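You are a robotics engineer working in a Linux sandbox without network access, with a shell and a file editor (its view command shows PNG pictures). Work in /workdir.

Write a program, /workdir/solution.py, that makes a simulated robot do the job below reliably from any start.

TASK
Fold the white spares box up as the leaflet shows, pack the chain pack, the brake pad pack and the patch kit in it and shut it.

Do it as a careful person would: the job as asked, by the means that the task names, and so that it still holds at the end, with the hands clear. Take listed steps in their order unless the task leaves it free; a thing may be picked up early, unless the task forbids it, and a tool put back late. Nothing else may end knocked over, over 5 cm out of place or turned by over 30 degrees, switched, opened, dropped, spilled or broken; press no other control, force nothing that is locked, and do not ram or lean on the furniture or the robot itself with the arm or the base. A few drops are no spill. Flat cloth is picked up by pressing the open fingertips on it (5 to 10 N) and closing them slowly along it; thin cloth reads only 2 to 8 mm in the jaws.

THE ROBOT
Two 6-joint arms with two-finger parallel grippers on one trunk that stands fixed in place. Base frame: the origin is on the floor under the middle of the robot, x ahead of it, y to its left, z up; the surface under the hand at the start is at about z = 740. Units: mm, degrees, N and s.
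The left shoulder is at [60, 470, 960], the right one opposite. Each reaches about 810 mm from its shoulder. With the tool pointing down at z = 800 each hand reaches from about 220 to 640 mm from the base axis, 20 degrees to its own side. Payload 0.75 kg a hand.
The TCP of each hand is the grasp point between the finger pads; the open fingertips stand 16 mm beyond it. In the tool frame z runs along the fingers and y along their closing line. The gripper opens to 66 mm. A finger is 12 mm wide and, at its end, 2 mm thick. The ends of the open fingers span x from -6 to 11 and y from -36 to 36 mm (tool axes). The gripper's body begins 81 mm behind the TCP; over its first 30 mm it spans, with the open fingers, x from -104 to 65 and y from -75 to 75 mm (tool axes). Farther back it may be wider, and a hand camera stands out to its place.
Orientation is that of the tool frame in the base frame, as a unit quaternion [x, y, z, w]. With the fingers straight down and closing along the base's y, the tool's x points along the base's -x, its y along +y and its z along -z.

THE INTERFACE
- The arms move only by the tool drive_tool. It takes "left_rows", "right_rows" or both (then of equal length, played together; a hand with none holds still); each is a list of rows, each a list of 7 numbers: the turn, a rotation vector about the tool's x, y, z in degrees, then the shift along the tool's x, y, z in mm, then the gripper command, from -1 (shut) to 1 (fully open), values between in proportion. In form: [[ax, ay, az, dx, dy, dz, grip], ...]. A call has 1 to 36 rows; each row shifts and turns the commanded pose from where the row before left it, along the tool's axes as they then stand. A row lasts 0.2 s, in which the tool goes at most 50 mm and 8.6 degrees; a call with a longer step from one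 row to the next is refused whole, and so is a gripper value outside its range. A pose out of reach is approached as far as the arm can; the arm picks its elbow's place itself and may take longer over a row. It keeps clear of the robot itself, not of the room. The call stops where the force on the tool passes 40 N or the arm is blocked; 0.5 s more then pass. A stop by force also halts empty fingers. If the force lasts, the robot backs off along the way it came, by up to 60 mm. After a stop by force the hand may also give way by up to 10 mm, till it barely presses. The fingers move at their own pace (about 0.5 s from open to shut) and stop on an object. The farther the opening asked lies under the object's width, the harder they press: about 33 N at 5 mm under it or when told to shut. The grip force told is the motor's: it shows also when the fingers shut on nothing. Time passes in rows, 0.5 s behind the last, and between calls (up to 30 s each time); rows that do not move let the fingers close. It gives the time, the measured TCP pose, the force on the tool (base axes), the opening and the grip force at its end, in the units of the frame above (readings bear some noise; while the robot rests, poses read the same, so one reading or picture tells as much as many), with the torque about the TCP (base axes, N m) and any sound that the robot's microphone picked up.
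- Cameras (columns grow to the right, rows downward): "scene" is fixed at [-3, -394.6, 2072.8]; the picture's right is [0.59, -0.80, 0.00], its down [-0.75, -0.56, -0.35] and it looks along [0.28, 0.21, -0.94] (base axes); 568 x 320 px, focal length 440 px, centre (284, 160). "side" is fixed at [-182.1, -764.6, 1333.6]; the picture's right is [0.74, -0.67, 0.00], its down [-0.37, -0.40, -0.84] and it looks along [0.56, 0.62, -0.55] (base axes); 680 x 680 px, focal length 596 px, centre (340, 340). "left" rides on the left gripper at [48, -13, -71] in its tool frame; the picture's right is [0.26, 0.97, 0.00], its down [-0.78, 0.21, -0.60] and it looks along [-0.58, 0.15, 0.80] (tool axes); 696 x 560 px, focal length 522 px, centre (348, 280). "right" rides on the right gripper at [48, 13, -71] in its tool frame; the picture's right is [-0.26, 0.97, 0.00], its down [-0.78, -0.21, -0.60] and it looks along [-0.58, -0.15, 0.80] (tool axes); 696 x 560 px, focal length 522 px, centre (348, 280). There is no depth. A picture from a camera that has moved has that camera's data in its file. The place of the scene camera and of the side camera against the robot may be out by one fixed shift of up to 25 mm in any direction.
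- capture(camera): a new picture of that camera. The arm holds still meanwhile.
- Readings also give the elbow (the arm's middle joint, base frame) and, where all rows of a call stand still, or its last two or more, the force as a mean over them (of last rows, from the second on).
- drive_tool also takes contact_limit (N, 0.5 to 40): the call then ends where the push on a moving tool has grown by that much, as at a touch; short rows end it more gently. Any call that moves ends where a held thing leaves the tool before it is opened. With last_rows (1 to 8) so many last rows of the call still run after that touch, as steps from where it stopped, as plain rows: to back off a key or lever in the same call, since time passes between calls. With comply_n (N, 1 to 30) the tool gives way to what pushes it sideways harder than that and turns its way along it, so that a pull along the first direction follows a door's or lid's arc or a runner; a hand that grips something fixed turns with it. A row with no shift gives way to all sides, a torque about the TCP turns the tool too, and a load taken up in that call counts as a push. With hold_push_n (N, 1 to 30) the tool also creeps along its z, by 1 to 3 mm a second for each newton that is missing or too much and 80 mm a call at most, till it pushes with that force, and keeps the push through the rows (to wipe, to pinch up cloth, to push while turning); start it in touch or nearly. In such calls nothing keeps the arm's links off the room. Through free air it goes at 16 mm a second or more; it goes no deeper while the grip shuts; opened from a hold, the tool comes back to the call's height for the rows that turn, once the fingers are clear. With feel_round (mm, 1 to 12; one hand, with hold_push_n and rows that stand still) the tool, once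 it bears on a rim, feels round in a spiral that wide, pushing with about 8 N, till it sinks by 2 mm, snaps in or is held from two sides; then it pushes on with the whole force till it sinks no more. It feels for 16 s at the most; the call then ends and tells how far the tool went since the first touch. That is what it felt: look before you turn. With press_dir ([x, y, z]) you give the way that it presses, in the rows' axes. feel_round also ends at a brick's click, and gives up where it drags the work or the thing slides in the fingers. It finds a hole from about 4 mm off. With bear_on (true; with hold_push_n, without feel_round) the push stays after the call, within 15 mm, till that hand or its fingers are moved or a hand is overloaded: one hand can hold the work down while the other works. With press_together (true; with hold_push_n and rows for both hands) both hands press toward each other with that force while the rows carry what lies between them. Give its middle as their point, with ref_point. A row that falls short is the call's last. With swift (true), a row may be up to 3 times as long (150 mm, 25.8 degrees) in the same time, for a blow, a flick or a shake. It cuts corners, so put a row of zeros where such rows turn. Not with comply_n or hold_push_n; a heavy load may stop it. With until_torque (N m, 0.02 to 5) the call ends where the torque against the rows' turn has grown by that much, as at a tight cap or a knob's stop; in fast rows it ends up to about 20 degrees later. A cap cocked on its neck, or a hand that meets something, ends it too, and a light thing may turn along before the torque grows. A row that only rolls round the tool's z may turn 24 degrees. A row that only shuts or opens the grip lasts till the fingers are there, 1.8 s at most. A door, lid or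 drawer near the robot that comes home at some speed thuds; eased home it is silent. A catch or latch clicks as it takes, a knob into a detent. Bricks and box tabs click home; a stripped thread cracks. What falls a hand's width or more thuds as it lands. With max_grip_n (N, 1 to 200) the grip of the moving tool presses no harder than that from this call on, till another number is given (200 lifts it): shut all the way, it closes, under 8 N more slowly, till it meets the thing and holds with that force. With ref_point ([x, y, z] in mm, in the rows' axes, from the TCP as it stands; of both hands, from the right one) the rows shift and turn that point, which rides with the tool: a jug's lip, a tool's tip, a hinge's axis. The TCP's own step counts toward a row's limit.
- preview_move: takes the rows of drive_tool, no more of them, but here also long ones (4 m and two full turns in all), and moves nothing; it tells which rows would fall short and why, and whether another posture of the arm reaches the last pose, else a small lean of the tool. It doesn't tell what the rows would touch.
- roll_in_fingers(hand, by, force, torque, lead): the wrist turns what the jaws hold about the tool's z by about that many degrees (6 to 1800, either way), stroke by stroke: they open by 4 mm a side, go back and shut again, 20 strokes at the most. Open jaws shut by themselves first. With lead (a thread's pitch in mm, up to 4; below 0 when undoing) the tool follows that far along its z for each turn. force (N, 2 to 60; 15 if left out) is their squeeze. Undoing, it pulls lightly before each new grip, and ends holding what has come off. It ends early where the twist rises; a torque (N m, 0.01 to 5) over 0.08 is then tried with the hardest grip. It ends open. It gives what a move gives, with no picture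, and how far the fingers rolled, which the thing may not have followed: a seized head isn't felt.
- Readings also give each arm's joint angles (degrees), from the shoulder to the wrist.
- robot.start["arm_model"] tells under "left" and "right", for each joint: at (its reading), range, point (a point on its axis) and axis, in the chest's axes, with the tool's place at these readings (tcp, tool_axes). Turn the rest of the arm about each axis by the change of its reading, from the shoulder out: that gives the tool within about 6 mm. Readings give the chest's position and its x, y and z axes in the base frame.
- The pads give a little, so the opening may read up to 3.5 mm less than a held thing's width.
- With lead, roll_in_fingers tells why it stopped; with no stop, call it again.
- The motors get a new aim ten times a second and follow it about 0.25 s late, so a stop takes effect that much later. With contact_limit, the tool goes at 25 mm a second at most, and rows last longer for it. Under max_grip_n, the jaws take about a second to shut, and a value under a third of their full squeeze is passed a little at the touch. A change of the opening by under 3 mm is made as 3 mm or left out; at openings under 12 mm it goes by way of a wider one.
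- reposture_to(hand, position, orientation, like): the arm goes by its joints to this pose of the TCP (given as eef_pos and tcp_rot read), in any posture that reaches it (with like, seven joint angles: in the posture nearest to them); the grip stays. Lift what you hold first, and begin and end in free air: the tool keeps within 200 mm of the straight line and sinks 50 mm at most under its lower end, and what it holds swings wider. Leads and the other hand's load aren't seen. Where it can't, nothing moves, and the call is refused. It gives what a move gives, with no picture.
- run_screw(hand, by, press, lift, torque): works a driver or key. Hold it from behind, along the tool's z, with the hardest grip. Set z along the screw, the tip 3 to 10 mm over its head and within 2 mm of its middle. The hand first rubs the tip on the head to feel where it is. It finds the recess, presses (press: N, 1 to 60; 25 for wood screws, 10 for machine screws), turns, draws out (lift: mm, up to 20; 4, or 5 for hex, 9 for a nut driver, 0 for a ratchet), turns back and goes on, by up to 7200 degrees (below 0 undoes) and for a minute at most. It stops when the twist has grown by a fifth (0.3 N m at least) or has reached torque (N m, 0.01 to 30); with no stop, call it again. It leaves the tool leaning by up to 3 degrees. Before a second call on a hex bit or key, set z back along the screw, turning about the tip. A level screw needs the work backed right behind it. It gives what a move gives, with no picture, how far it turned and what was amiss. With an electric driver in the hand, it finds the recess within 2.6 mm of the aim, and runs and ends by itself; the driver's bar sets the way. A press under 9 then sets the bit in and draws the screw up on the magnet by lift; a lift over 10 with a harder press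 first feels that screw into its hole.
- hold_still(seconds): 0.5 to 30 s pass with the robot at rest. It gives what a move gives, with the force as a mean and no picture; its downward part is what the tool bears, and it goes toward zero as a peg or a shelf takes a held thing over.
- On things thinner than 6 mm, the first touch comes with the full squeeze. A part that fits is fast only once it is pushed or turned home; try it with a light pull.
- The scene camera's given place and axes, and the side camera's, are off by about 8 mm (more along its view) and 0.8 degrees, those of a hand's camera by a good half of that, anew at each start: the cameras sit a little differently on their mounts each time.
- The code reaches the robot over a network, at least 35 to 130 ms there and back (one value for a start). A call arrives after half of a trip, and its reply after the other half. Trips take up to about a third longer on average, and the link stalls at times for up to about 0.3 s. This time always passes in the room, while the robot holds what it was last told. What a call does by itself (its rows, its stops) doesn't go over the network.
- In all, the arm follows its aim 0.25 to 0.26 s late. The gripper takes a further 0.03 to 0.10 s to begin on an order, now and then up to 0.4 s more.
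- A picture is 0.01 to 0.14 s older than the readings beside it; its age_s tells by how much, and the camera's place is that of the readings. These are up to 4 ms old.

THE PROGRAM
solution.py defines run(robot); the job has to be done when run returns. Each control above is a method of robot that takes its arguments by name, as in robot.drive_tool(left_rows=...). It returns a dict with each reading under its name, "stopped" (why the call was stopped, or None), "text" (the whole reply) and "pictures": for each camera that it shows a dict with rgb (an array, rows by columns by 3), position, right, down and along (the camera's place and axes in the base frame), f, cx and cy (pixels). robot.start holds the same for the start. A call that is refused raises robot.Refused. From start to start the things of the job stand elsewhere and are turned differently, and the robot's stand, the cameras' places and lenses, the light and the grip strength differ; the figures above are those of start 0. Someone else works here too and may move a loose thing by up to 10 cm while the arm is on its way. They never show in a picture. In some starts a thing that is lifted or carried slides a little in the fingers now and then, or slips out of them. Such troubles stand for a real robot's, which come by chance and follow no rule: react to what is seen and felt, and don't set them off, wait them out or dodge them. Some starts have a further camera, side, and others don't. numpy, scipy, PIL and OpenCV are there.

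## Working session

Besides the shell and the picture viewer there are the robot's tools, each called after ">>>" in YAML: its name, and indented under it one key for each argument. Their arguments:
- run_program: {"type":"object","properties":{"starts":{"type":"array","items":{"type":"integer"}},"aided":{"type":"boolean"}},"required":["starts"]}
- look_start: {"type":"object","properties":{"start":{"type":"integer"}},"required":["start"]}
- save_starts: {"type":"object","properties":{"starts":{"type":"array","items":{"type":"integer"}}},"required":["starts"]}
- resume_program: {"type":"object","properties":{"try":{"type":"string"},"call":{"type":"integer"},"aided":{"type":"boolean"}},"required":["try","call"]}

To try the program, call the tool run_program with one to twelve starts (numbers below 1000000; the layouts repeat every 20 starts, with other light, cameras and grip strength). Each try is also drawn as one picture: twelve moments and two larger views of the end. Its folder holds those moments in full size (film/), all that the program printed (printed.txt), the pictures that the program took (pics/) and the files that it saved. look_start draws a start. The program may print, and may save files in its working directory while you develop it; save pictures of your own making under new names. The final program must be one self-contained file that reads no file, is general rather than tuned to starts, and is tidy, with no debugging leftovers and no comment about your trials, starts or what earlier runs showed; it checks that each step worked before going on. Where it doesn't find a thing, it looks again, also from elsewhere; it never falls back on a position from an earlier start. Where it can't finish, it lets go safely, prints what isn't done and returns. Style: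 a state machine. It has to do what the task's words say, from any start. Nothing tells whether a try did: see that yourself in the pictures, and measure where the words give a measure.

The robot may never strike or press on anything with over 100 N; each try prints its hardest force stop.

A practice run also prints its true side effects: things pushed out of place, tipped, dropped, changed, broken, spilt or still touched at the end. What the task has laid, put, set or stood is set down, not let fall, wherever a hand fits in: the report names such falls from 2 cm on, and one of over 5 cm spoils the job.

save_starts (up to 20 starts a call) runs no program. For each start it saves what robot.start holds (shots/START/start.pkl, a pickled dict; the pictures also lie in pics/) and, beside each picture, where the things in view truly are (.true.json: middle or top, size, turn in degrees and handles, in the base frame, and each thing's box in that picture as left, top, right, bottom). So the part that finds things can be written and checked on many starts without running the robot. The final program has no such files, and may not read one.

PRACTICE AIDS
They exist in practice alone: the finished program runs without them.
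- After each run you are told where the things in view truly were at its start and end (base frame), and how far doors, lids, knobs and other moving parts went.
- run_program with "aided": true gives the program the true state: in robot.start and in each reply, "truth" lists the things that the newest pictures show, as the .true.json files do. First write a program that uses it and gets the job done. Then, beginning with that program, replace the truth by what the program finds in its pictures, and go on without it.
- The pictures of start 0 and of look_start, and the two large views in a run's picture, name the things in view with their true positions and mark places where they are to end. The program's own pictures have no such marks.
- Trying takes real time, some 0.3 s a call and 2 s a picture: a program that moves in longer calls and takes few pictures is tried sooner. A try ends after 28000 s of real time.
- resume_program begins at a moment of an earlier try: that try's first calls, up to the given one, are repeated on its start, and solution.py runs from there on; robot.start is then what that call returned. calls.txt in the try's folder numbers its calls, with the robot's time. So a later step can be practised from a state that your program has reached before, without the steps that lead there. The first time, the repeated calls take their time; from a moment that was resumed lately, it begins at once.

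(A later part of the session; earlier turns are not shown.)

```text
truly, at the end (base frame, mm): white spares box middle [340.0, -122.0, 741.0], turned 178.0 degrees; chain pack middle [397.0, -120.0, 753.0], turned -93.0 degrees; white spares box inside top [340.0, -123.0, 743.0], turned 178.0 degrees; brake pad pack middle [287.0, -112.0, 752.0], turned -90.0 degrees; patch kit middle [342.0, -114.0, 752.0], turned -93.0 degrees; white spares box back wall middle [337.0, -204.0, 768.0], turned to 87.8 degrees (shut 90.0, open 0.0); white spares box right back ear middle [270.0, -197.0, 768.0], turned to 89.7 degrees (shut 90.0, open 0.0); white spares box left back ear middle [404.0, -203.0, 768.0], turned to 89.8 degrees (shut 90.0, open 0.0); white spares box lid middle [340.0, -129.0, 792.0], turned to 94.1 degrees (shut 90.0, open 0.0); white spares box right lid wing middle [249.0, -122.0, 771.0], turned to 93.2 degrees (shut 90.0, open 0.0); white spares box right side middle [244.0, -118.0, 768.0], turned to 89.7 degrees (shut 90.0, open 0.0); spares board middle [413.0, 63.0, 744.0], turned -98.0 degrees; white spares box wall top middle [343.0, -43.0, 795.0], turned to 83.9 degrees (shut 90.0, open 0.0); white spares box left lid wing middle [431.0, -130.0, 771.0], turned to 92.6 degrees (shut 90.0, open 0.0); white spares box left side middle [437.0, -126.0, 768.0], turned to 89.7 degrees (shut 90.0, open 0.0); white spares box right front ear middle [276.0, -41.0, 768.0], turned to 89.6 degrees (shut 90.0, open 0.0)
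truly, parts that move: white spares box back wall turns from 90 (shut) to 0 (open) degrees: -0 at the start, -1.3 to 90.5 on the way, 87.8 at the end; white spares box left side turns from 90 (shut) to 0 (open) degrees: 0 at the start, 0 to 146.2 on the way, 89.7 at the end; white spares box left back ear turns from 90 (shut) to 0 (open) degrees: 0 at the start, -23.2 to 157.3 on the way, 89.8 at the end; white spares box lid turns from 90 (shut) to 0 (open) degrees: 0 at the start, -0.3 to 94.1 on the way, 94.1 at the end; white spares box front wall turns from 90 (shut) to 0 (open) degrees: -0 at the start, -1.4 to 90.5 on the way, 89.5 at the end; white spares box right side turns from 90 (shut) to 0 (open) degrees: 0 at the start, 0 to 145.3 on the way, 89.7 at the end; white spares box right back ear turns from 90 (shut) to 0 (open) degrees: 0 at the start, -21 to 158.2 on the way, 89.7 at the end; white spares box left lid wing turns from 90 (shut) to 0 (open) degrees: 0 at the start, 0 to 157.6 on the way, 92.6 at the end
The box is folded, packed and shut.

start 247: the program ran to its end; ended at 1431 s after 593 calls; force stops 0; side effects: none; picture: runs/130_start247/film.png
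truly, at the start (base frame, mm): white spares box middle [358.0, -241.0, 741.0], turned -179.0 degrees; chain pack middle [481.0, 70.0, 759.0], turned -110.0 degrees; white spares box inside top [358.0, -243.0, 743.0], turned -179.0 degrees; brake pad pack middle [400.0, 103.0, 758.0], turned -114.0 degrees; patch kit middle [321.0, 134.0, 758.0], turned -117.0 degrees; white spares box back wall middle [359.0, -350.0, 741.0], turned to -0.0 degrees (shut 90.0, open 0.0); white spares box left back ear middle [482.0, -347.0, 741.0], turned to 0.0 degrees (shut 90.0, open 0.0); white spares box left side middle [481.0, -239.0, 741.0], turned to 0.0 degrees (shut 90.0, open 0.0); box leaflet middle [651.0, -275.0, 873.0], turned -92.0 degrees; spares board middle [400.0, 103.0, 744.0], turned -112.0 degrees; white spares box lid middle [361.0, -453.0, 741.0], turned to 0.0 degrees (shut 90.0, open 0.0); white spares box left lid wing middle [474.0, -454.0, 741.0], turned to 0.0 degrees (shut 90.0, open 0.0); white spares box left front ear middle [479.0, -132.0, 741.0], turned to -0.0 degrees (shut 90.0, open 0.0); white spares box front wall middle [356.0, -133.0, 741.0], turned to -0.0 degrees (shut 90.0, open 0.0); white spares box right back ear middle [236.0, -351.0, 741.0], turned to 0.0 degrees (shut 90.0, open 0.0); white spares box right side middle [235.0, -243.0, 741.0], turned to 0.0 degrees (shut 90.0, open 0.0)
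truly, at the end (base frame, mm): white spares box middle [342.0, -126.0, 741.0], turned 177.0 degrees; chain pack middle [396.0, -130.0, 753.0], turned -93.0 degrees; white spares box inside top [342.0, -127.0, 743.0], turned 177.0 degrees; brake pad pack middle [285.0, -116.0, 752.0], turned -90.0 degrees; patch kit middle [341.0, -121.0, 752.0], turned -93.0 degrees; white spares box back wall middle [338.0, -208.0, 768.0], turned to 87.7 degrees (shut 90.0, open 0.0); white spares box right back ear middle [271.0, -200.0, 768.0], turned to 89.5 degrees (shut 90.0, open 0.0); white spares box left back ear middle [405.0, -208.0, 768.0], turned to 89.5 degrees (shut 90.0, open 0.0); white spares box lid middle [342.0, -133.0, 792.0], turned to 94.4 degrees (shut 90.0, open 0.0); spares board middle [400.0, 103.0, 744.0], turned -112.0 degrees; white spares box right lid wing middle [250.0, -125.0, 771.0], turned to 90.6 degrees (shut 90.0, open 0.0); white spares box right side middle [246.0, -120.0, 768.0], turned to 89.7 degrees (shut 90.0, open 0.0); white spares box wall top middle [346.0, -47.0, 795.0], turned to 84.1 degrees (shut 90.0, open 0.0); white spares box left lid wing middle [433.0, -135.0, 771.0], turned to 91.1 degrees (shut 90.0, open 0.0); white spares box left side middle [439.0, -131.0, 768.0], turned to 89.7 degrees (shut 90.0, open 0.0); white spares box right front ear middle [279.0, -44.0, 768.0], turned to 89.6 degrees (shut 90.0, open 0.0)
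truly, parts that move: white spares box back wall turns from 90 (shut) to 0 (open) degrees: -0 at the start, -1.4 to 90.5 on the way, 87.7 at the end; white spares box left back ear turns from 90 (shut) to 0 (open) degrees: 0 at the start, -33.1 to 158.1 on the way, 89.5 at the end; white spares box left side turns from 90 (shut) to 0 (open) degrees: 0 at the start, 0 to 149.5 on the way, 89.7 at the end; white spares box lid turns from 90 (shut) to 0 (open) degrees: 0 at the start, -0.4 to 94.5 on the way, 94.4 at the end; white spares box left lid wing turns from 90 (shut) to 0 (open) degrees: 0 at the start, 0 to 154.9 on the way, 91.1 at the end; white spares box left front ear turns from 90 (shut) to 0 (open) degrees: -0 at the start, -32.7 to 150.4 on the way, 89.6 at the end; white spares box front wall turns from 90 (shut) to 0 (open) degrees: -0 at the start, -1.5 to 90.5 on the way, 89.5 at the end; white spares box right back ear turns from 90 (shut) to 0 (open) degrees: 0 at the start, -22.6 to 157.9 on the way, 89.5 at the end
The box is folded, packed and shut.

start 248: the program ran to its end; ended at 1559 s after 605 calls; force stops 1, the hardest at 40 N; side effects: none; picture: runs/130_start248/film.png
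truly, at the start (base frame, mm): white spares box middle [397.0, -220.0, 741.0], turned 176.0 degrees; chain pack middle [465.0, 96.0, 759.0], turned -95.0 degrees; white spares box inside top [397.0, -221.0, 743.0], turned 176.0 degrees; brake pad pack middle [377.0, 106.0, 758.0], turned -98.0 degrees; patch kit middle [293.0, 116.0, 758.0], turned -102.0 degrees; white spares box right front ear middle [281.0, -105.0, 741.0], turned to -0.0 degrees (shut 90.0, open 0.0); spares board middle [377.0, 106.0, 744.0], turned -96.0 degrees; white spares box front wall middle [404.0, -112.0, 741.0], turned to -0.0 degrees (shut 90.0, open 0.0); white spares box wall top middle [406.0, -82.0, 741.0], turned to -0.0 degrees (shut 90.0, open 0.0); white spares box inner wall middle [408.0, -52.0, 741.0], turned to -0.0 degrees (shut 90.0, open 0.0); white spares box right side middle [274.0, -212.0, 741.0], turned to 0.0 degrees (shut 90.0, open 0.0); white spares box left front ear middle [527.0, -120.0, 741.0], turned to -0.0 degrees (shut 90.0, open 0.0); white spares box right back ear middle [268.0, -319.0, 741.0], turned to 0.0 degrees (shut 90.0, open 0.0); white spares box back wall middle [390.0, -328.0, 741.0], turned to -0.0 degrees (shut 90.0, open 0.0); white spares box left side middle [520.0, -227.0, 741.0], turned to 0.0 degrees (shut 90.0, open 0.0); white spares box left back ear middle [513.0, -335.0, 741.0], turned to 0.0 degrees (shut 90.0, open 0.0)
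truly, at the end (base frame, mm): white spares box middle [367.0, -44.0, 742.0], turned 173.0 degrees; chain pack middle [425.0, -54.0, 753.0], turned -97.0 degrees; white spares box inside top [367.0, -45.0, 743.0], turned 173.0 degrees; brake pad pack middle [318.0, -29.0, 752.0], turned -95.0 degrees; patch kit middle [371.0, -41.0, 753.0], turned -96.0 degrees; white spares box wall top middle [377.0, 34.0, 794.0], turned to 94.9 degrees (shut 90.0, open 0.0); spares board middle [378.0, 111.0, 744.0], turned -97.0 degrees; white spares box back wall middle [357.0, -126.0, 768.0], turned to 87.8 degrees (shut 90.0, open 0.0); white spares box right front ear middle [310.0, 42.0, 768.0], turned to 89.6 degrees (shut 90.0, open 0.0); white spares box right back ear middle [291.0, -113.0, 768.0], turned to 89.5 degrees (shut 90.0, open 0.0); white spares box left back ear middle [424.0, -130.0, 768.0], turned to 89.5 degrees (shut 90.0, open 0.0); white spares box front wall middle [377.0, 37.0, 768.0], turned to 89.5 degrees (shut 90.0, open 0.0); white spares box inner wall middle [377.0, 30.0, 768.0], turned to 84.3 degrees (shut 90.0, open 0.0); white spares box lid flap middle [376.0, 26.0, 766.0], turned to 85.1 degrees (shut 90.0, open 0.0); white spares box lid middle [366.0, -51.0, 791.0], turned to 94.7 degrees (shut 90.0, open 0.0); white spares box left front ear middle [444.0, 26.0, 768.0], turned to 89.6 degrees (shut 90.0, open 0.0)
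truly, parts that move: white spares box right front ear turns from 90 (shut) to 0 (open) degrees: -0 at the start, -19.9 to 151.7 on the way, 89.6 at the end; white spares box front wall turns from 90 (shut) to 0 (open) degrees: -0 at the start, -2 to 90.6 on the way, 89.5 at the end; white spares box wall top turns from 90 (shut) to 0 (open) degrees: -0 at the start, -0.1 to 134.4 on the way, 94.9 at the end; white spares box inner wall turns from 90 (shut) to 0 (open) degrees: -0 at the start, -0 to 106.7 on the way, 84.3 at the end; white spares box right side turns from 90 (shut) to 0 (open) degrees: 0 at the start, 0 to 144.9 on the way, 89.8 at the end; white spares box left front ear turns from 90 (shut) to 0 (open) degrees: -0 at the start, -23.9 to 150.6 on the way, 89.6 at the end; white spares box right back ear turns from 90 (shut) to 0 (open) degrees: 0 at the start, -20.2 to 157.4 on the way, 89.5 at the end; white spares box back wall turns from 90 (shut) to 0 (open) degrees: -0 at the start, -0.7 to 90.5 on the way, 87.8 at the end
Trying again to shut the box: stopped in row 10 (right hand): the force on the tool passed its limit at 40 N (the readings are from after the stop); the commanded pose is now the measured one
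Trying again to shut the box: the box is not where it was
Trying again to shut the box: the box is not where it was
The box is folded, packed and shut.

start 249: the program ran to its end; ended at 1286 s after 543 calls; force stops 0; side effects: none; picture: runs/130_start249/film.png
truly, at the start (base frame, mm): white spares box middle [361.0, -261.0, 741.0], turned -177.0 degrees; chain pack middle [453.0, 100.0, 759.0], turned -79.0 degrees; white spares box inside top [362.0, -263.0, 743.0], turned -177.0 degrees; brake pad pack middle [366.0, 85.0, 758.0], turned -82.0 degrees; patch kit middle [282.0, 71.0, 758.0], turned -85.0 degrees; white spares box back wall middle [368.0, -369.0, 741.0], turned to -0.0 degrees (shut 90.0, open 0.0); white spares box left back ear middle [491.0, -361.0, 741.0], turned to 0.0 degrees (shut 90.0, open 0.0); white spares box lid middle [374.0, -472.0, 741.0], turned to 0.0 degrees (shut 90.0, open 0.0); white spares box left lid wing middle [486.0, -468.0, 741.0], turned to 0.0 degrees (shut 90.0, open 0.0); white spares box left side middle [484.0, -254.0, 741.0], turned to 0.0 degrees (shut 90.0, open 0.0); spares board middle [366.0, 85.0, 744.0], turned -80.0 degrees; white spares box right back ear middle [245.0, -375.0, 741.0], turned to 0.0 degrees (shut 90.0, open 0.0); white spares box right lid wing middle [262.0, -482.0, 741.0], turned to 0.0 degrees (shut 90.0, open 0.0); white spares box lid flap middle [380.0, -570.0, 741.0], turned to 0.0 degrees (shut 90.0, open 0.0); white spares box right side middle [239.0, -268.0, 741.0], turned to 0.0 degrees (shut 90.0, open 0.0); white spares box inner wall middle [352.0, -94.0, 741.0], turned to -0.0 degrees (shut 90.0, open 0.0)
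truly, at the end (base frame, mm): white spares box middle [344.0, -118.0, 741.0], turned 177.0 degrees; chain pack middle [400.0, -122.0, 753.0], turned -93.0 degrees; white spares box inside top [344.0, -119.0, 743.0], turned 177.0 degrees; brake pad pack middle [293.0, -106.0, 752.0], turned -92.0 degrees; patch kit middle [345.0, -112.0, 752.0], turned -92.0 degrees; white spares box back wall middle [340.0, -200.0, 768.0], turned to 88.1 degrees (shut 90.0, open 0.0); white spares box right back ear middle [273.0, -192.0, 768.0], turned to 90.0 degrees (shut 90.0, open 0.0); white spares box left back ear middle [407.0, -200.0, 768.0], turned to 89.5 degrees (shut 90.0, open 0.0); white spares box lid middle [344.0, -124.0, 791.0], turned to 94.3 degrees (shut 90.0, open 0.0); spares board middle [366.0, 85.0, 744.0], turned -80.0 degrees; white spares box right lid wing middle [253.0, -117.0, 771.0], turned to 92.2 degrees (shut 90.0, open 0.0); white spares box right side middle [248.0, -112.0, 768.0], turned to 89.7 degrees (shut 90.0, open 0.0); white spares box wall top middle [349.0, -39.0, 795.0], turned to 84.8 degrees (shut 90.0, open 0.0); white spares box left lid wing middle [435.0, -127.0, 771.0], turned to 93.3 degrees (shut 90.0, open 0.0); white spares box left side middle [441.0, -123.0, 768.0], turned to 89.7 degrees (shut 90.0, open 0.0); white spares box right front ear middle [281.0, -36.0, 768.0], turned to 89.6 degrees (shut 90.0, open 0.0)
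truly, parts that move: white spares box back wall turns from 90 (shut) to 0 (open) degrees: -0 at the start, -0.8 to 90.6 on the way, 88.1 at the end; white spares box left back ear turns from 90 (shut) to 0 (open) degrees: 0 at the start, -32.4 to 158.2 on the way, 89.5 at the end; white spares box lid turns from 90 (shut) to 0 (open) degrees: 0 at the start, -0.4 to 94.3 on the way, 94.3 at the end; white spares box left lid wing turns from 90 (shut) to 0 (open) degrees: 0 at the start, 0 to 158.2 on the way, 93.3 at the end; white spares box left side turns from 90 (shut) to 0 (open) degrees: 0 at the start, 0 to 149.2 on the way, 89.7 at the end; white spares box right back ear turns from 90 (shut) to 0 (open) degrees: 0 at the start, -19.2 to 158.1 on the way, 90 at the end; white spares box right lid wing turns from 90 (shut) to 0 (open) degrees: 0 at the start, 0 to 156.3 on the way, 92.2 at the end; white spares box lid flap turns from 90 (shut) to 0 (open) degrees: 0 at the start, 0 to 123.6 on the way, 85.5 at the end
The box is folded, packed and shut.

start 250: the program ran to its end; ended at 1364 s after 595 calls; force stops 0; side effects: none; picture: runs/130_start250/film.png
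truly, at the start (base frame, mm): white spares box middle [368.0, -241.0, 741.0], turned -161.0 degrees; chain pack middle [449.0, 78.0, 759.0], turned -106.0 degrees; white spares box inside top [368.0, -242.0, 743.0], turned -161.0 degrees; brake pad pack middle [365.0, 105.0, 758.0], turned -109.0 degrees; patch kit middle [284.0, 130.0, 758.0], turned -113.0 degrees; white spares box front wall middle [333.0, -138.0, 741.0], turned to -0.0 degrees (shut 90.0, open 0.0); white spares box wall top middle [323.0, -110.0, 741.0], turned to -0.0 degrees (shut 90.0, open 0.0); white spares box left front ear middle [450.0, -99.0, 741.0], turned to -0.0 degrees (shut 90.0, open 0.0); white spares box inner wall middle [314.0, -82.0, 741.0], turned to -0.0 degrees (shut 90.0, open 0.0); white spares box left side middle [484.0, -201.0, 741.0], turned to 0.0 degrees (shut 90.0, open 0.0); white spares box right front ear middle [217.0, -178.0, 741.0], turned to -0.0 degrees (shut 90.0, open 0.0); spares board middle [365.0, 105.0, 744.0], turned -107.0 degrees; white spares box right side middle [251.0, -280.0, 741.0], turned to 0.0 degrees (shut 90.0, open 0.0); white spares box back wall middle [403.0, -343.0, 741.0], turned to -0.0 degrees (shut 90.0, open 0.0); white spares box left back ear middle [519.0, -303.0, 741.0], turned to 0.0 degrees (shut 90.0, open 0.0); box leaflet middle [678.0, -224.0, 873.0], turned -81.0 degrees
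truly, at the end (base frame, mm): white spares box middle [347.0, -125.0, 741.0], turned 176.0 degrees; chain pack middle [407.0, -129.0, 753.0], turned -94.0 degrees; white spares box inside top [347.0, -126.0, 743.0], turned 176.0 degrees; brake pad pack middle [296.0, -113.0, 752.0], turned -92.0 degrees; patch kit middle [350.0, -119.0, 752.0], turned -94.0 degrees; white spares box back wall middle [342.0, -207.0, 768.0], turned to 87.7 degrees (shut 90.0, open 0.0); white spares box right back ear middle [275.0, -198.0, 768.0], turned to 89.8 degrees (shut 90.0, open 0.0); white spares box left back ear middle [409.0, -207.0, 768.0], turned to 89.5 degrees (shut 90.0, open 0.0); spares board middle [365.0, 105.0, 744.0], turned -107.0 degrees; white spares box lid middle [347.0, -132.0, 792.0], turned to 93.9 degrees (shut 90.0, open 0.0); white spares box right lid wing middle [256.0, -123.0, 772.0], turned to 90.5 degrees (shut 90.0, open 0.0); white spares box right side middle [251.0, -118.0, 768.0], turned to 89.7 degrees (shut 90.0, open 0.0); white spares box left lid wing middle [438.0, -135.0, 772.0], turned to 92.5 degrees (shut 90.0, open 0.0); white spares box wall top middle [353.0, -46.0, 795.0], turned to 85.7 degrees (shut 90.0, open 0.0); white spares box left side middle [444.0, -131.0, 768.0], turned to 89.8 degrees (shut 90.0, open 0.0); white spares box right front ear middle [285.0, -42.0, 768.0], turned to 89.6 degrees (shut 90.0, open 0.0)
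truly, parts that move: white spares box front wall turns from 90 (shut) to 0 (open) degrees: -0 at the start, -0.6 to 90.6 on the way, 89.5 at the end; white spares box wall top turns from 90 (shut) to 0 (open) degrees: -0 at the start, -0.1 to 132.8 on the way, 85.7 at the end; white spares box left front ear turns from 90 (shut) to 0 (open) degrees: -0 at the start, -35.9 to 150.4 on the way, 89.6 at the end; white spares box inner wall turns from 90 (shut) to 0 (open) degrees: -0 at the start, -0 to 107.6 on the way, 93.5 at the end; white spares box left side turns from 90 (shut) to 0 (open) degrees: 0 at the start, 0 to 150.3 on the way, 89.8 at the end; white spares box right front ear turns from 90 (shut) to 0 (open) degrees: -0 at the start, -17.1 to 149.5 on the way, 89.6 at the end; white spares box right side turns from 90 (shut) to 0 (open) degrees: 0 at the start, 0 to 143.8 on the way, 89.7 at the end; white spares box back wall turns from 90 (shut) to 0 (open) degrees: -0 at the start, -0.4 to 90.6 on the way, 87.7 at the end
The box is folded, packed and shut.
```

```bash
cd /workdir; md5sum solution.py dev/final_v3.py.txt; ls runs/130_start245 runs/130_start245/pics | head -120; cat runs/130_start248/printed.txt | tail -60
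```

```text
8bce0bbe0adb3360e9c5031459c56aef  solution.py
8bce0bbe0adb3360e9c5031459c56aef  dev/final_v3.py.txt
runs/130_start245:
calls.txt
film
film.png
pics
printed.txt
solution.py

runs/130_start245/pics:
000_left.json
000_left.png
000_right.json
000_right.png
000_scene.json
000_scene.png
000_side.json
000_side.png
003_scene.json
003_scene.png
004_left.json
004_left.png
005_right.json
005_right.png
006_right.json
006_right.png
009_right.json
009_right.png
011_left.json
011_left.png
014_left.json
014_left.png
017_left.json
017_left.png
021_right.json
021_right.png
024_right.json
024_right.png
026_right.json
026_right.png
029_right.json
029_right.png
035_left.json
035_left.png
036_right.json
036_right.png
039_right.json
039_right.png
044_left.json
044_left.png
045_right.json
045_right.png
048_right.json
048_right.png
057_left.json
057_left.png
058_right.json
058_right.png
060_right.json
060_right.png
069_left.json
069_left.png
070_right.json
070_right.png
072_right.json
072_right.png
077_left.json
077_left.png
078_right.json
078_right.png
081_right.json
081_right.png
088_left.json
088_left.png
089_right.json
089_right.png
092_right.json
092_right.png
101_left.json
101_left.png
102_right.json
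102_right.png
106_right.json
106_right.png
111_left.json
111_left.png
112_right.json
112_right.png
116_right.json
116_right.png
125_left.json
125_left.png
126_right.json
126_right.png
128_right.json
128_right.png
136_left.json
136_left.png
137_right.json
137_right.png
139_right.json
139_right.png
146_left.json
146_left.png
147_right.json
147_right.png
149_right.json
149_right.png
156_left.json
156_left.png
157_right.json
157_right.png
159_right.json
159_right.png
168_left.json
168_left.png
169_right.json
169_right.png
172_right.json
172_right.png
182_left.json
Trying again to shut the box: stopped in row 10 (right hand): the force on the tool passed its limit at 40 N (the readings are from after the stop); the commanded pose is now the measured one
Trying again to shut the box: the box is not where it was
Trying again to shut the box: the box is not where it was
The box is folded, packed and shut.
```

View /workdir/runs/130_start248/film.png

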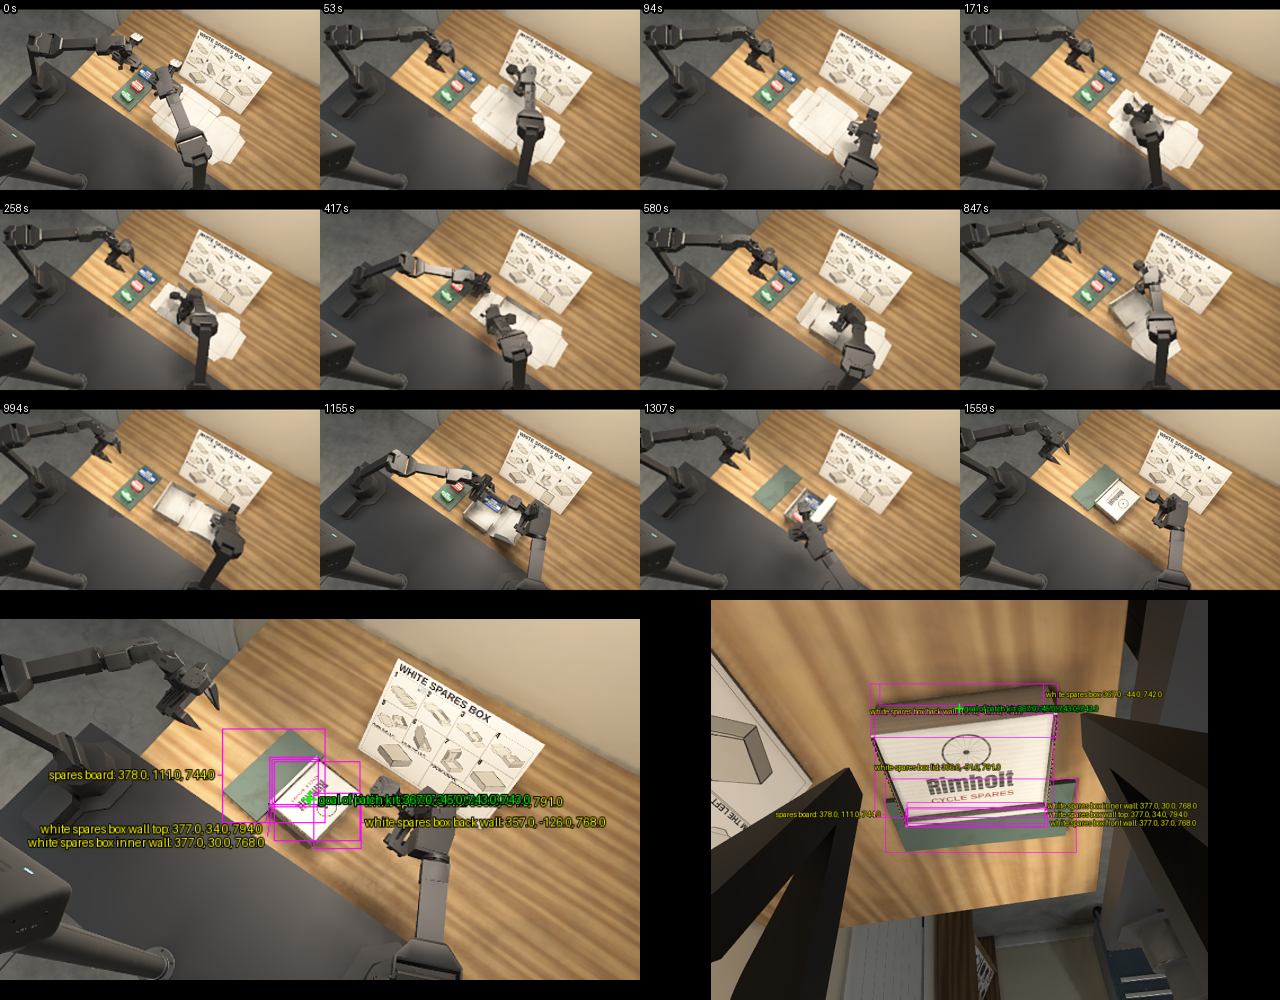

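```bash
cd /workdir; grep -n -i "stop" runs/130_start248/calls.txt | tail; wc -l runs/130_start248/calls.txt; tail -130 runs/130_start248/calls.txt | cut -c1-170; ls runs/130_start248/pics/*.png | tail -40 | xargs -n1 basename | tr '\n' ' '; echo; ls runs/130_start245/pics/*.png | tail -30 | xargs -n1 basename | tr '\n' ' '
```

```text
605 runs/130_start248/calls.txt
476 1152.6 s drive_tool
477 1154.3 s drive_tool
478 1154.4 s capture
479 1154.8 s capture
480 1157.6 s drive_tool
481 1157.7 s capture
482 1159.5 s drive_tool
483 1159.5 s capture
484 1160.9 s drive_tool
485 1161.0 s capture
486 1162.2 s drive_tool
487 1162.2 s capture
488 1163.4 s drive_tool
489 1164.5 s hold_still
490 1166.2 s drive_tool
491 1169.4 s drive_tool
492 1169.4 s capture
493 1171.1 s drive_tool
494 1172.5 s drive_tool
495 1173.5 s drive_tool
496 1175.2 s drive_tool
497 1175.3 s capture
498 1175.5 s capture
499 1179.4 s drive_tool
500 1179.4 s capture
501 1181.5 s drive_tool
502 1181.5 s capture
503 1182.9 s drive_tool
504 1182.9 s capture
505 1184.8 s drive_tool
506 1184.8 s capture
507 1192.9 s drive_tool
508 1196.1 s drive_tool
509 1196.2 s capture
510 1204.2 s drive_tool
511 1207.4 s drive_tool
512 1207.4 s capture
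513 1208.8 s drive_tool
514 1209.8 s drive_tool
515 1209.8 s capture
516 1211.7 s drive_tool
517 1213.2 s drive_tool
518 1216.2 s drive_tool
519 1216.3 s capture
520 1218.0 s drive_tool
521 1219.4 s drive_tool
522 1220.3 s drive_tool
523 1222.1 s drive_tool
524 1222.2 s capture
525 1222.4 s capture
526 1222.8 s capture
527 1223.1 s capture
528 1231.2 s drive_tool
529 1233.4 s drive_tool
530 1241.2 s drive_tool
531 1245.2 s drive_tool
532 1245.3 s capture
533 1246.9 s drive_tool
534 1253.9 s drive_tool
535 1261.7 s drive_tool
536 1263.2 s drive_tool
537 1263.3 s capture
538 1265.5 s drive_tool
539 1268.4 s drive_tool
540 1271.7 s drive_tool
541 1273.2 s drive_tool
542 1274.0 s reposture_to
543 1275.6 s drive_tool
544 1276.3 s reposture_to
545 1284.3 s drive_tool
546 1285.9 s drive_tool
547 1285.9 s capture
548 1286.0 s capture
549 1307.1 s drive_tool
550 1307.9 s drive_tool
551 1308.0 s capture
552 1308.0 s capture
553 1323.8 s drive_tool
554 1323.8 s capture
555 1325.6 s drive_tool
556 1331.4 s drive_tool
557 1339.2 s drive_tool
558 1340.7 s drive_tool
559 1340.8 s capture
560 1341.8 s reposture_to
561 1343.4 s drive_tool
562 1344.2 s reposture_to
563 1352.0 s drive_tool
564 1353.5 s drive_tool
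565 1353.6 s capture
566 1353.6 s capture
567 1379.0 s drive_tool
568 1379.1 s capture
569 1380.7 s drive_tool
570 1386.5 s drive_tool
571 1394.3 s drive_tool
572 1395.2 s drive_tool
573 1395.3 s capture
574 1396.3 s reposture_to
575 1397.9 s drive_tool
576 1398.7 s reposture_to
577 1406.5 s drive_tool
578 1407.6 s drive_tool
579 1407.7 s capture
580 1407.7 s capture
581 1441.8 s drive_tool
582 1442.8 s drive_tool
583 1442.8 s capture
584 1442.9 s capture
585 1442.9 s capture
586 1478.4 s drive_tool
587 1478.5 s capture
588 1480.0 s drive_tool
589 1485.8 s drive_tool
590 1493.6 s drive_tool
591 1494.5 s drive_tool
592 1494.6 s capture
593 1496.0 s drive_tool
594 1499.0 s drive_tool
595 1501.3 s drive_tool
596 1503.1 s drive_tool
597 1504.7 s drive_tool
598 1520.2 s hold_still
599 1522.4 s drive_tool
600 1530.2 s drive_tool
601 1530.9 s drive_tool
602 1531.0 s capture
603 1531.0 s capture
604 1556.5 s drive_tool
605 1559.2 s drive_tool
534_left.png 536_left.png 538_left.png 540_left.png 545_right.png 550_right.png 551_scene.png 553_left.png 555_left.png 557_left.png 559_left.png 562_left.png 565_left.png 568_left.png 572_right.png 577_right.png 578_right.png 579_right.png 580_right.png 586_right.png 591_left.png 601_left.png 602_right.png 606_left.png 607_right.png 609_right.png 614_left.png 620_left.png 621_right.png 624_right.png 629_left.png 635_left.png 636_right.png 639_left.png 640_right.png 641_scene.png 643_right.png 648_left.png 659_left.png 660_right.png 
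582_scene.png 584_left.png 586_left.png 588_left.png 590_left.png 594_right.png 599_right.png 600_scene.png 602_left.png 604_left.png 606_left.png 608_left.png 612_right.png 617_right.png 618_scene.png 620_left.png 622_left.png 624_left.png 626_left.png 630_right.png 635_right.png 636_right.png 637_right.png 638_right.png 643_right.png 648_left.png 659_left.png 660_right.png 662_left.png 663_right.png 
```

```bash
cd /workdir; ls dev/*.py; wc -l dev/[a-h]_*.py solution.py; grep -n "^def \|^class \|    def " dev/h_*.py dev/g_*.py
```

```text
dev/a_geom.py
dev/b_vision.py
dev/b_wpacks.py
dev/base0.py
dev/bench.py
dev/c_motion.py
dev/clear.py
dev/clear2.py
dev/crops.py
dev/d_sight.py
dev/dbg.py
dev/e1.py
dev/e2.py
dev/e3.py
dev/e4.py
dev/e5.py
dev/e6.py
dev/e7.py
dev/e_hinge.py
dev/f_folds.py
dev/fitblank.py
dev/fitfinger.py
dev/fresh.py
dev/g_pack.py
dev/h_job.py
dev/heal.py
dev/kin.py
dev/lib1.py
dev/lint.py
dev/mont.py
dev/p_arm.py
dev/p_look.py
dev/p_look2.py
dev/picsat.py
dev/rawlook.py
dev/replay.py
dev/s1.py
dev/s2.py
dev/scan.py
dev/sub.py
dev/t1.py
dev/t2.py
dev/t3.py
dev/t4.py
dev/t_err.py
dev/t_err2.py
dev/t_err3.py
dev/t_kp.py
dev/t_kp2.py
dev/t_kp3.py
dev/t_lag.py
dev/t_lag2.py
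dev/t_start.py
dev/thumbs.py
dev/util.py
dev/x1.py
dev/x2.py
dev/x3.py
dev/y0.py
dev/y1.py
dev/y2.py
dev/z.py
dev/zoom.py
   242 dev/a_geom.py
   311 dev/b_vision.py
    78 dev/b_wpacks.py
   250 dev/c_motion.py
   246 dev/d_sight.py
   102 dev/e_hinge.py
   479 dev/f_folds.py
   196 dev/g_pack.py
   248 dev/h_job.py
  2111 solution.py
  4263 total
dev/h_job.py:16:class Job:
dev/h_job.py:19:    def __init__(self, robot):
dev/h_job.py:28:    def run(self):
dev/h_job.py:52:    def recover(self):
dev/h_job.py:62:    def drew_back(self, hand, aside):
dev/h_job.py:75:    def clear_away(self):
dev/h_job.py:84:    def moved_to(self, x, y, yaw, slack):
dev/h_job.py:102:    def survey(self):
dev/h_job.py:106:    def low_side(self, allowance=0):
dev/h_job.py:112:    def open_ear(self, allowance=0):
dev/h_job.py:115:    def sides(self):
dev/h_job.py:130:    def ears(self):
dev/h_job.py:147:    def rim(self):
dev/h_job.py:169:    def front(self):
dev/h_job.py:182:    def crease_lid_panel(self, name, goals):
dev/h_job.py:189:    def wings(self):
dev/h_job.py:197:    def flap(self):
dev/h_job.py:204:    def lid(self):
dev/h_job.py:220:    def packs(self):
dev/h_job.py:235:    def shut(self):
dev/h_job.py:247:def run(robot):
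dev/g_pack.py:12:def gripping(pack, tilt, gap, toward, **options):
dev/g_pack.py:19:class Packing:
dev/g_pack.py:22:    def __init__(self, folds):
dev/g_pack.py:26:    def in_box_frame(self, points):
dev/g_pack.py:29:    def over_floor(self, point):
dev/g_pack.py:32:    def seen_in(self, view, name, on_its_side=False):
dev/g_pack.py:43:    def find(self, name):
dev/g_pack.py:65:    def drag(self, pack, shift):
dev/g_pack.py:84:    def setting_down(self, name, tilt):
dev/g_pack.py:92:    def just_above(self, name, pack):
dev/g_pack.py:113:    def has_moved(self, name, pack):
dev/g_pack.py:118:    def make_room(self, name, pack):
dev/g_pack.py:126:    def pick(self, name):
dev/g_pack.py:146:    def holds(self, name):
dev/g_pack.py:149:    def check_grip(self, name):
dev/g_pack.py:154:    def hover(self, name, pose):
dev/g_pack.py:158:    def set_down(self, down):
dev/g_pack.py:167:    def pack(self, name):
dev/g_pack.py:185:    def packed(self, name, leeway=np.inf):
dev/g_pack.py:187:        def lies_well(camera):
```

```bash
cd /workdir; cat dev/h_job.py; grep -n "def " dev/f_folds.py; ls runs/130_start248/pics/*.png | tail -5; sed -n 1,3p runs/130_start248/calls.txt
```

```text
# ---------------------------------------------------------------- the job

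SIDES = {"far side": (392, 22), "near side": (404, 14)}                          # the box's x for folding each, and its slack
EARS = {"far front ear": (78, 150, -42), "near front ear": (78, 150, 76),        # least angle, angle to turn it to,
        "far back ear": (88, 158, 76), "near back ear": (88, 158, 76)}           # and where the left hand is out of the way
WINGS = {"far wing": -18, "near wing": 6}                                        # the box's yaw for folding each
STEPS = {"survey": "find the blank", "sides": "fold the side walls up", "ears": "turn the ears in",
         "rim": "crease the front wall", "front": "roll the front wall and lock its tabs",
         "wings": "fold the lid's wings", "flap": "fold the lid's flap", "lid": "raise the back wall and the lid",
         "packs": "pack the three spares", "shut": "shut the box"}
MOST_TURNS, MOST_SETBACKS = 50, 15


class Job:
    """The state machine. A state checks the box; it either names the next state, or acts once and is run again."""

    def __init__(self, robot):
        self.robot, self.body = robot, Body(robot)
        self.sight = Sight(self.body)
        self.lookout = Lookout(self.body, self.sight)
        self.folds = Folds(self.lookout)
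        self.packing = Packing(self.folds)
        self.state, self.turns, self.setbacks, self.tries = "survey", Counter(), Counter(), Counter()
        self.unsure, self.moves, self.held_at, self.in_box = False, 0, None, []

    def run(self):
        while self.state != "done" and self.turns[self.state] < MOST_TURNS and self.setbacks[self.state] < MOST_SETBACKS:
            self.turns[self.state] += 1
            try:
                if self.unsure:
                    self.lookout.inspect()
                self.unsure = self.state not in ("survey", "packs")
                following = getattr(self, self.state)()
                if following:
                    self.state, self.unsure = following, False
                    checkpoint(self, following) #dev
            except (Setback, self.robot.Refused, ValueError) as trouble:
                print(f"Trying again to {STEPS[self.state]}: {trouble}")
                self.setbacks[self.state] += 1
                self.moves = -isinstance(trouble, OutOfReach)
                self.recover()
        self.clear_away()
        if self.state != "done":
            print("Not done:", "; ".join(list(STEPS.values())[list(STEPS).index(self.state):]) + ".")
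        elif not self.folds.tabs_home():
            print("The box is folded, packed and shut, but a tab of its front wall was not heard to click home.")
        else:
            print("The box is folded, packed and shut.")

    def recover(self):
        """Draws the hands back and doubts what was believed. One that holds the box down waits till the other is aside."""
        holding = set(self.lookout.pressing)
        hands = sorted(HANDS, key=lambda hand: hand in holding)
        self.lookout.pressing.clear()
        self.unsure = self.state != "survey"
        self.sight.stirred(10, 3)
        for _ in range(2):
            hands = [hand for hand in hands if not self.drew_back(hand, aside=bool(holding - {hand}))]

    def drew_back(self, hand, aside):
        here = self.body.arms[hand].pose()
        loose = Pose(here.tip(), here.R, here.gap, grip=min(FULL_GAP, here.gap + 15))
        try:
            if here.tip()[2] < self.sight.headroom() - 10:
                self.body.work(hand, loose, backed_off(loose, 50), backed_off(loose, 50).shifted(50 * EZ), max_grip_n=200)
            self.body.anchor(hand)
            if aside:
                self.lookout.stand_by(hand)
        except (Setback, self.robot.Refused):
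            return False
        return True

    def clear_away(self):
        if self.lookout.pressing:
            self.recover()
        for hand in HANDS:
            try:
                self.lookout.stand_by(hand)
            except (Setback, self.robot.Refused):
                self.recover()

    def moved_to(self, x, y, yaw, slack):
        """Moves the box toward a place if it lies too far from it, and tells whether it had to."""
        box = self.sight.box
        goal = box.but({"x": x, "y": y, "yaw": yaw})
        misses = {panel: np.linalg.norm((middle_of(goal, panel) - middle_of(box, panel))[:2]) for panel in ("lid", "front")}
        patience = np.interp(self.moves, (-1, 0, 1, 7), (0.3, 1, 1, 3))
        if max(np.linalg.norm(goal.origin - box.origin) / slack, abs(wrap(yaw - box["yaw"])) / max(5, slack / 5)) < patience:
            self.moves = 0
            return False
        self.moves, self.unsure = self.moves + 1, True
        if max(box[side] for side in SIDES) > 55:
            self.folds.carry(x, y, yaw)
        else:
            leading = "lid" if y < box["y"] else "front"
            panel = leading if misses[leading] > 30 else max(misses, key=misses.get)
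            self.folds.shove(panel, middle_of(goal, panel))
        return True

    def survey(self):
        self.lookout.survey()
        return "sides"

    def low_side(self, allowance=0):
        """A side wall that stands too low and can still be bent further, since its ears aren't turned in."""
        box = self.sight.box
        return next((side for side in SIDES if box[side] + allowance < 85 - 3 * max(0, self.tries[side] - 1) ** 2
                     and max(box[ear] for ear in ears_of(side)) < 45), None)

    def open_ear(self, allowance=0):
        return next((ear for ear in EARS if self.sight.box[ear] + allowance < EARS[ear][0] and self.tries[ear] < 4), None)

    def sides(self):
        box, side = self.sight.box, self.low_side()
        if side is None:
            return "ears"
        if self.moved_to(SIDES[side][0], -222, 0, SIDES[side][1]):
            return None
        if box[side] < 36:
            self.folds.thumb_stroke(side)
        elif box[side] < 55:
            self.folds.fold_over(side, 120)
        else:
            self.folds.pinch_and_lean(side, 15)
            self.tries[side] += 1
        return None

    def ears(self):
        ear, sagged = self.open_ear(), self.low_side(4)
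        if "left" in self.lookout.pressing and (sagged or ear is None or EARS[ear][2] != self.held_at):
            self.folds.lift_off("left")
        if sagged or ear is None:
            return "sides" if sagged else "rim"
        _, goal, self.held_at = EARS[ear]
        if "left" not in self.lookout.pressing:
            self.lookout.stand_by("left")
            if self.moved_to(370, -246, 0, 15):
                return None
            self.lookout.stand_by("right")
            self.folds.hold_down((self.held_at, 182), "inner")
        self.folds.fold_ear(ear, goal + 4 * self.tries[ear])
        self.tries[ear] += 1
        return None

    def rim(self):
        """Bends the front wall's three creases while it lies flat, so that it rolls over by itself when it is raised."""
        box, folds = self.sight.box, self.folds
        rolled = bend(box, "inner") > 80
        if rolled and box["front"] > 25:
            return "front"
        if bend(box, "inner") < 20 and self.open_ear(10):
            return "ears"
        self.lookout.stand_by("left")
        if self.moved_to(370, -246, 0, 25):
            return None
        if bend(box, "inner") < 9:
            folds.thumb_stroke("inner")
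        elif rolled:
            folds.thumb_stroke("front")
        else:
            first = bend(box, "inner") < 36
            folds.pin(*(((0, 115), "front", 0, (25, 18), 20) if first else ((0, -10), "base", 36, (26, 18))))
            folds.lever_inner_wall(*((100, -42) if first else (160, 0)))
            folds.lift_off("right")
        return None

    def front(self):
        rolled = self.sight.box["front"] > 80 and bend(self.sight.box, "inner") > 150
        if self.folds.tabs_home() or (rolled and self.tries["tabs"] >= 2):
            return "wings"
        if self.moved_to(340, -128, -3, 10):
            return None
        if rolled:
            self.tries["tabs"] += 1
            self.folds.press_tabs_again()
        else:
            self.folds.roll_front()
        return None

    def crease_lid_panel(self, name, goals):
        if self.sight.box[name] < 36:
            self.folds.thumb_stroke(name)
        else:
            self.folds.fold_over(name, np.interp(self.tries[name], (0, 1, 5), goals))
            self.tries[name] += 1

    def wings(self):
        wing = next((wing for wing in WINGS if self.sight.box[wing] < 88.5 - self.tries[wing] // 2), None)
        if wing is None:
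            return "flap"
        if not self.moved_to(400, -140, WINGS[wing], 25):
            self.crease_lid_panel(wing, (158, 159, 172))
        return None

    def flap(self):
        if self.sight.box["flap"] > 66 - self.tries["flap"] // 2:
            return "lid"
        if not self.moved_to(380, -140, 0, 30):
            self.crease_lid_panel("flap", (126, 124, 138))
        return None

    def lid(self):
        box, holding = self.sight.box, "left" in self.lookout.pressing
        if box["back"] + box["lid"] > 33:
            return self.folds.lift_off("left") if holding else "packs"
        if not holding:
            if self.moved_to(345, -125, -3, 12):
                return None
            self.lookout.stand_by("right")
            self.folds.hold_down((0, 20), "base")
        if box["back"] + box["lid"] < max(3, 15 - 6 * self.tries["lid"]):
            self.folds.lift_lid()
            self.tries["lid"] += 1
        else:
            self.folds.raise_lid()
        return None

    def packs(self):
        name = next((name for name in BERTHS if name not in self.in_box), None)
        if name is None:
            self.in_box = [name for name in BERTHS if self.packing.packed(name)]
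            return "shut" if len(self.in_box) == len(BERTHS) else None
        if self.moved_to(345, -125, -3, 25):
            return None
        self.lookout.stand_by("right")
        if self.tries[name] and self.packing.packed(name, 13 if self.tries[name] < 6 else np.inf):
            self.in_box.append(name)
        else:
            self.tries[name] += 1
            self.packing.pack(name)
        return None

    def shut(self):
        """The lower the lid lies, the flatter a flap would have to be that has stayed outside the front wall."""
        box = self.sight.box
        swing = box["back"] + box["lid"]
        if box["back"] > 80 and swing > 172 and box["flap"] > np.interp(swing, (172, 178), (55, 30)):
            return "done"
        self.lookout.stand_by("left")
        if box["lid"] > 35 or not self.moved_to(345, -125, -3, 45):
            self.folds.shut_lid()
        return None


def run(robot):
    Job(robot).run()
11:    def __init__(self, lookout):
15:    def approach(self, hand, plan, ways, height=100):
32:    def over_crease(self, name, plan):
38:    def expect(self, name, angle, doubt=10):
44:    def thumb_stroke(self, name):
88:    def fold_over(self, name, goal):
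90:        def plan(hinge, angle):
112:    def pinch_and_lean(self, name, force):
116:        def held(hinge, angle, gap=0.0, sink=0.0, **options):
119:        def plan(hinge, angle):
145:    def shove(self, panel, target):
147:        def plan(box, tilt, spin):
162:    def take(self, hand, pose, shut):
170:    def let_go(self, hand, pose, gap=20):
174:    def withdraw(self, hand, pose):
178:    def carry(self, x, y, yaw):
180:        def plan(box, s, along, flip, slant):
182:            def hold(box, **options):
202:    def hold_down(self, spot, panel):
204:        def plan(box, tilt, spin):
211:    def press(self, hand, pose, force):
218:    def firm_up(self, hand, force):
230:    def lift_off(self, hand):
235:    def fold_ear(self, name, goal):
240:        def plan(box, flip):
241:            def hold(wall, angle, **options):
260:    def pin(self, spot, panel, gap, leans, force=16):
262:        def plan(box, lean):
267:    def lever_inner_wall(self, goal, along):
269:        def plan(box, flip, slant):
294:    def roll_front(self):
299:        def plan(box, along, flip, slant):
338:    def press_tabs_again(self):
340:        def plan(box, *way):
348:    def lock_tabs(self, way):
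380:    def tabs_home(self):
383:    def lift_lid(self):
385:        def plan(box, flip, slant):
386:            def hold(angle, **options):
402:    def raise_lid(self):
404:        def plan(box, flip, slant):
425:    def shut_lid(self):
430:        def on_lid(box, lean, turn, radius=115, **options):
434:        def swing(box, *way):
443:        def on_flap(box, lean, push=0.0):
447:        def guide(box, lean):
451:        def show(k): T = self.body.robot.T; log(f"{k}:{T['back']:.0f},{T['lid']:.0f},{T['flap']:.0f}/y{T['y']:.0f}") #dev
runs/130_start248/pics/641_scene.png
runs/130_start248/pics/643_right.png
runs/130_start248/pics/648_left.png
runs/130_start248/pics/659_left.png
runs/130_start248/pics/660_right.png
1 0.8 s reposture_to
2 1.6 s reposture_to
3 1.6 s capture
```

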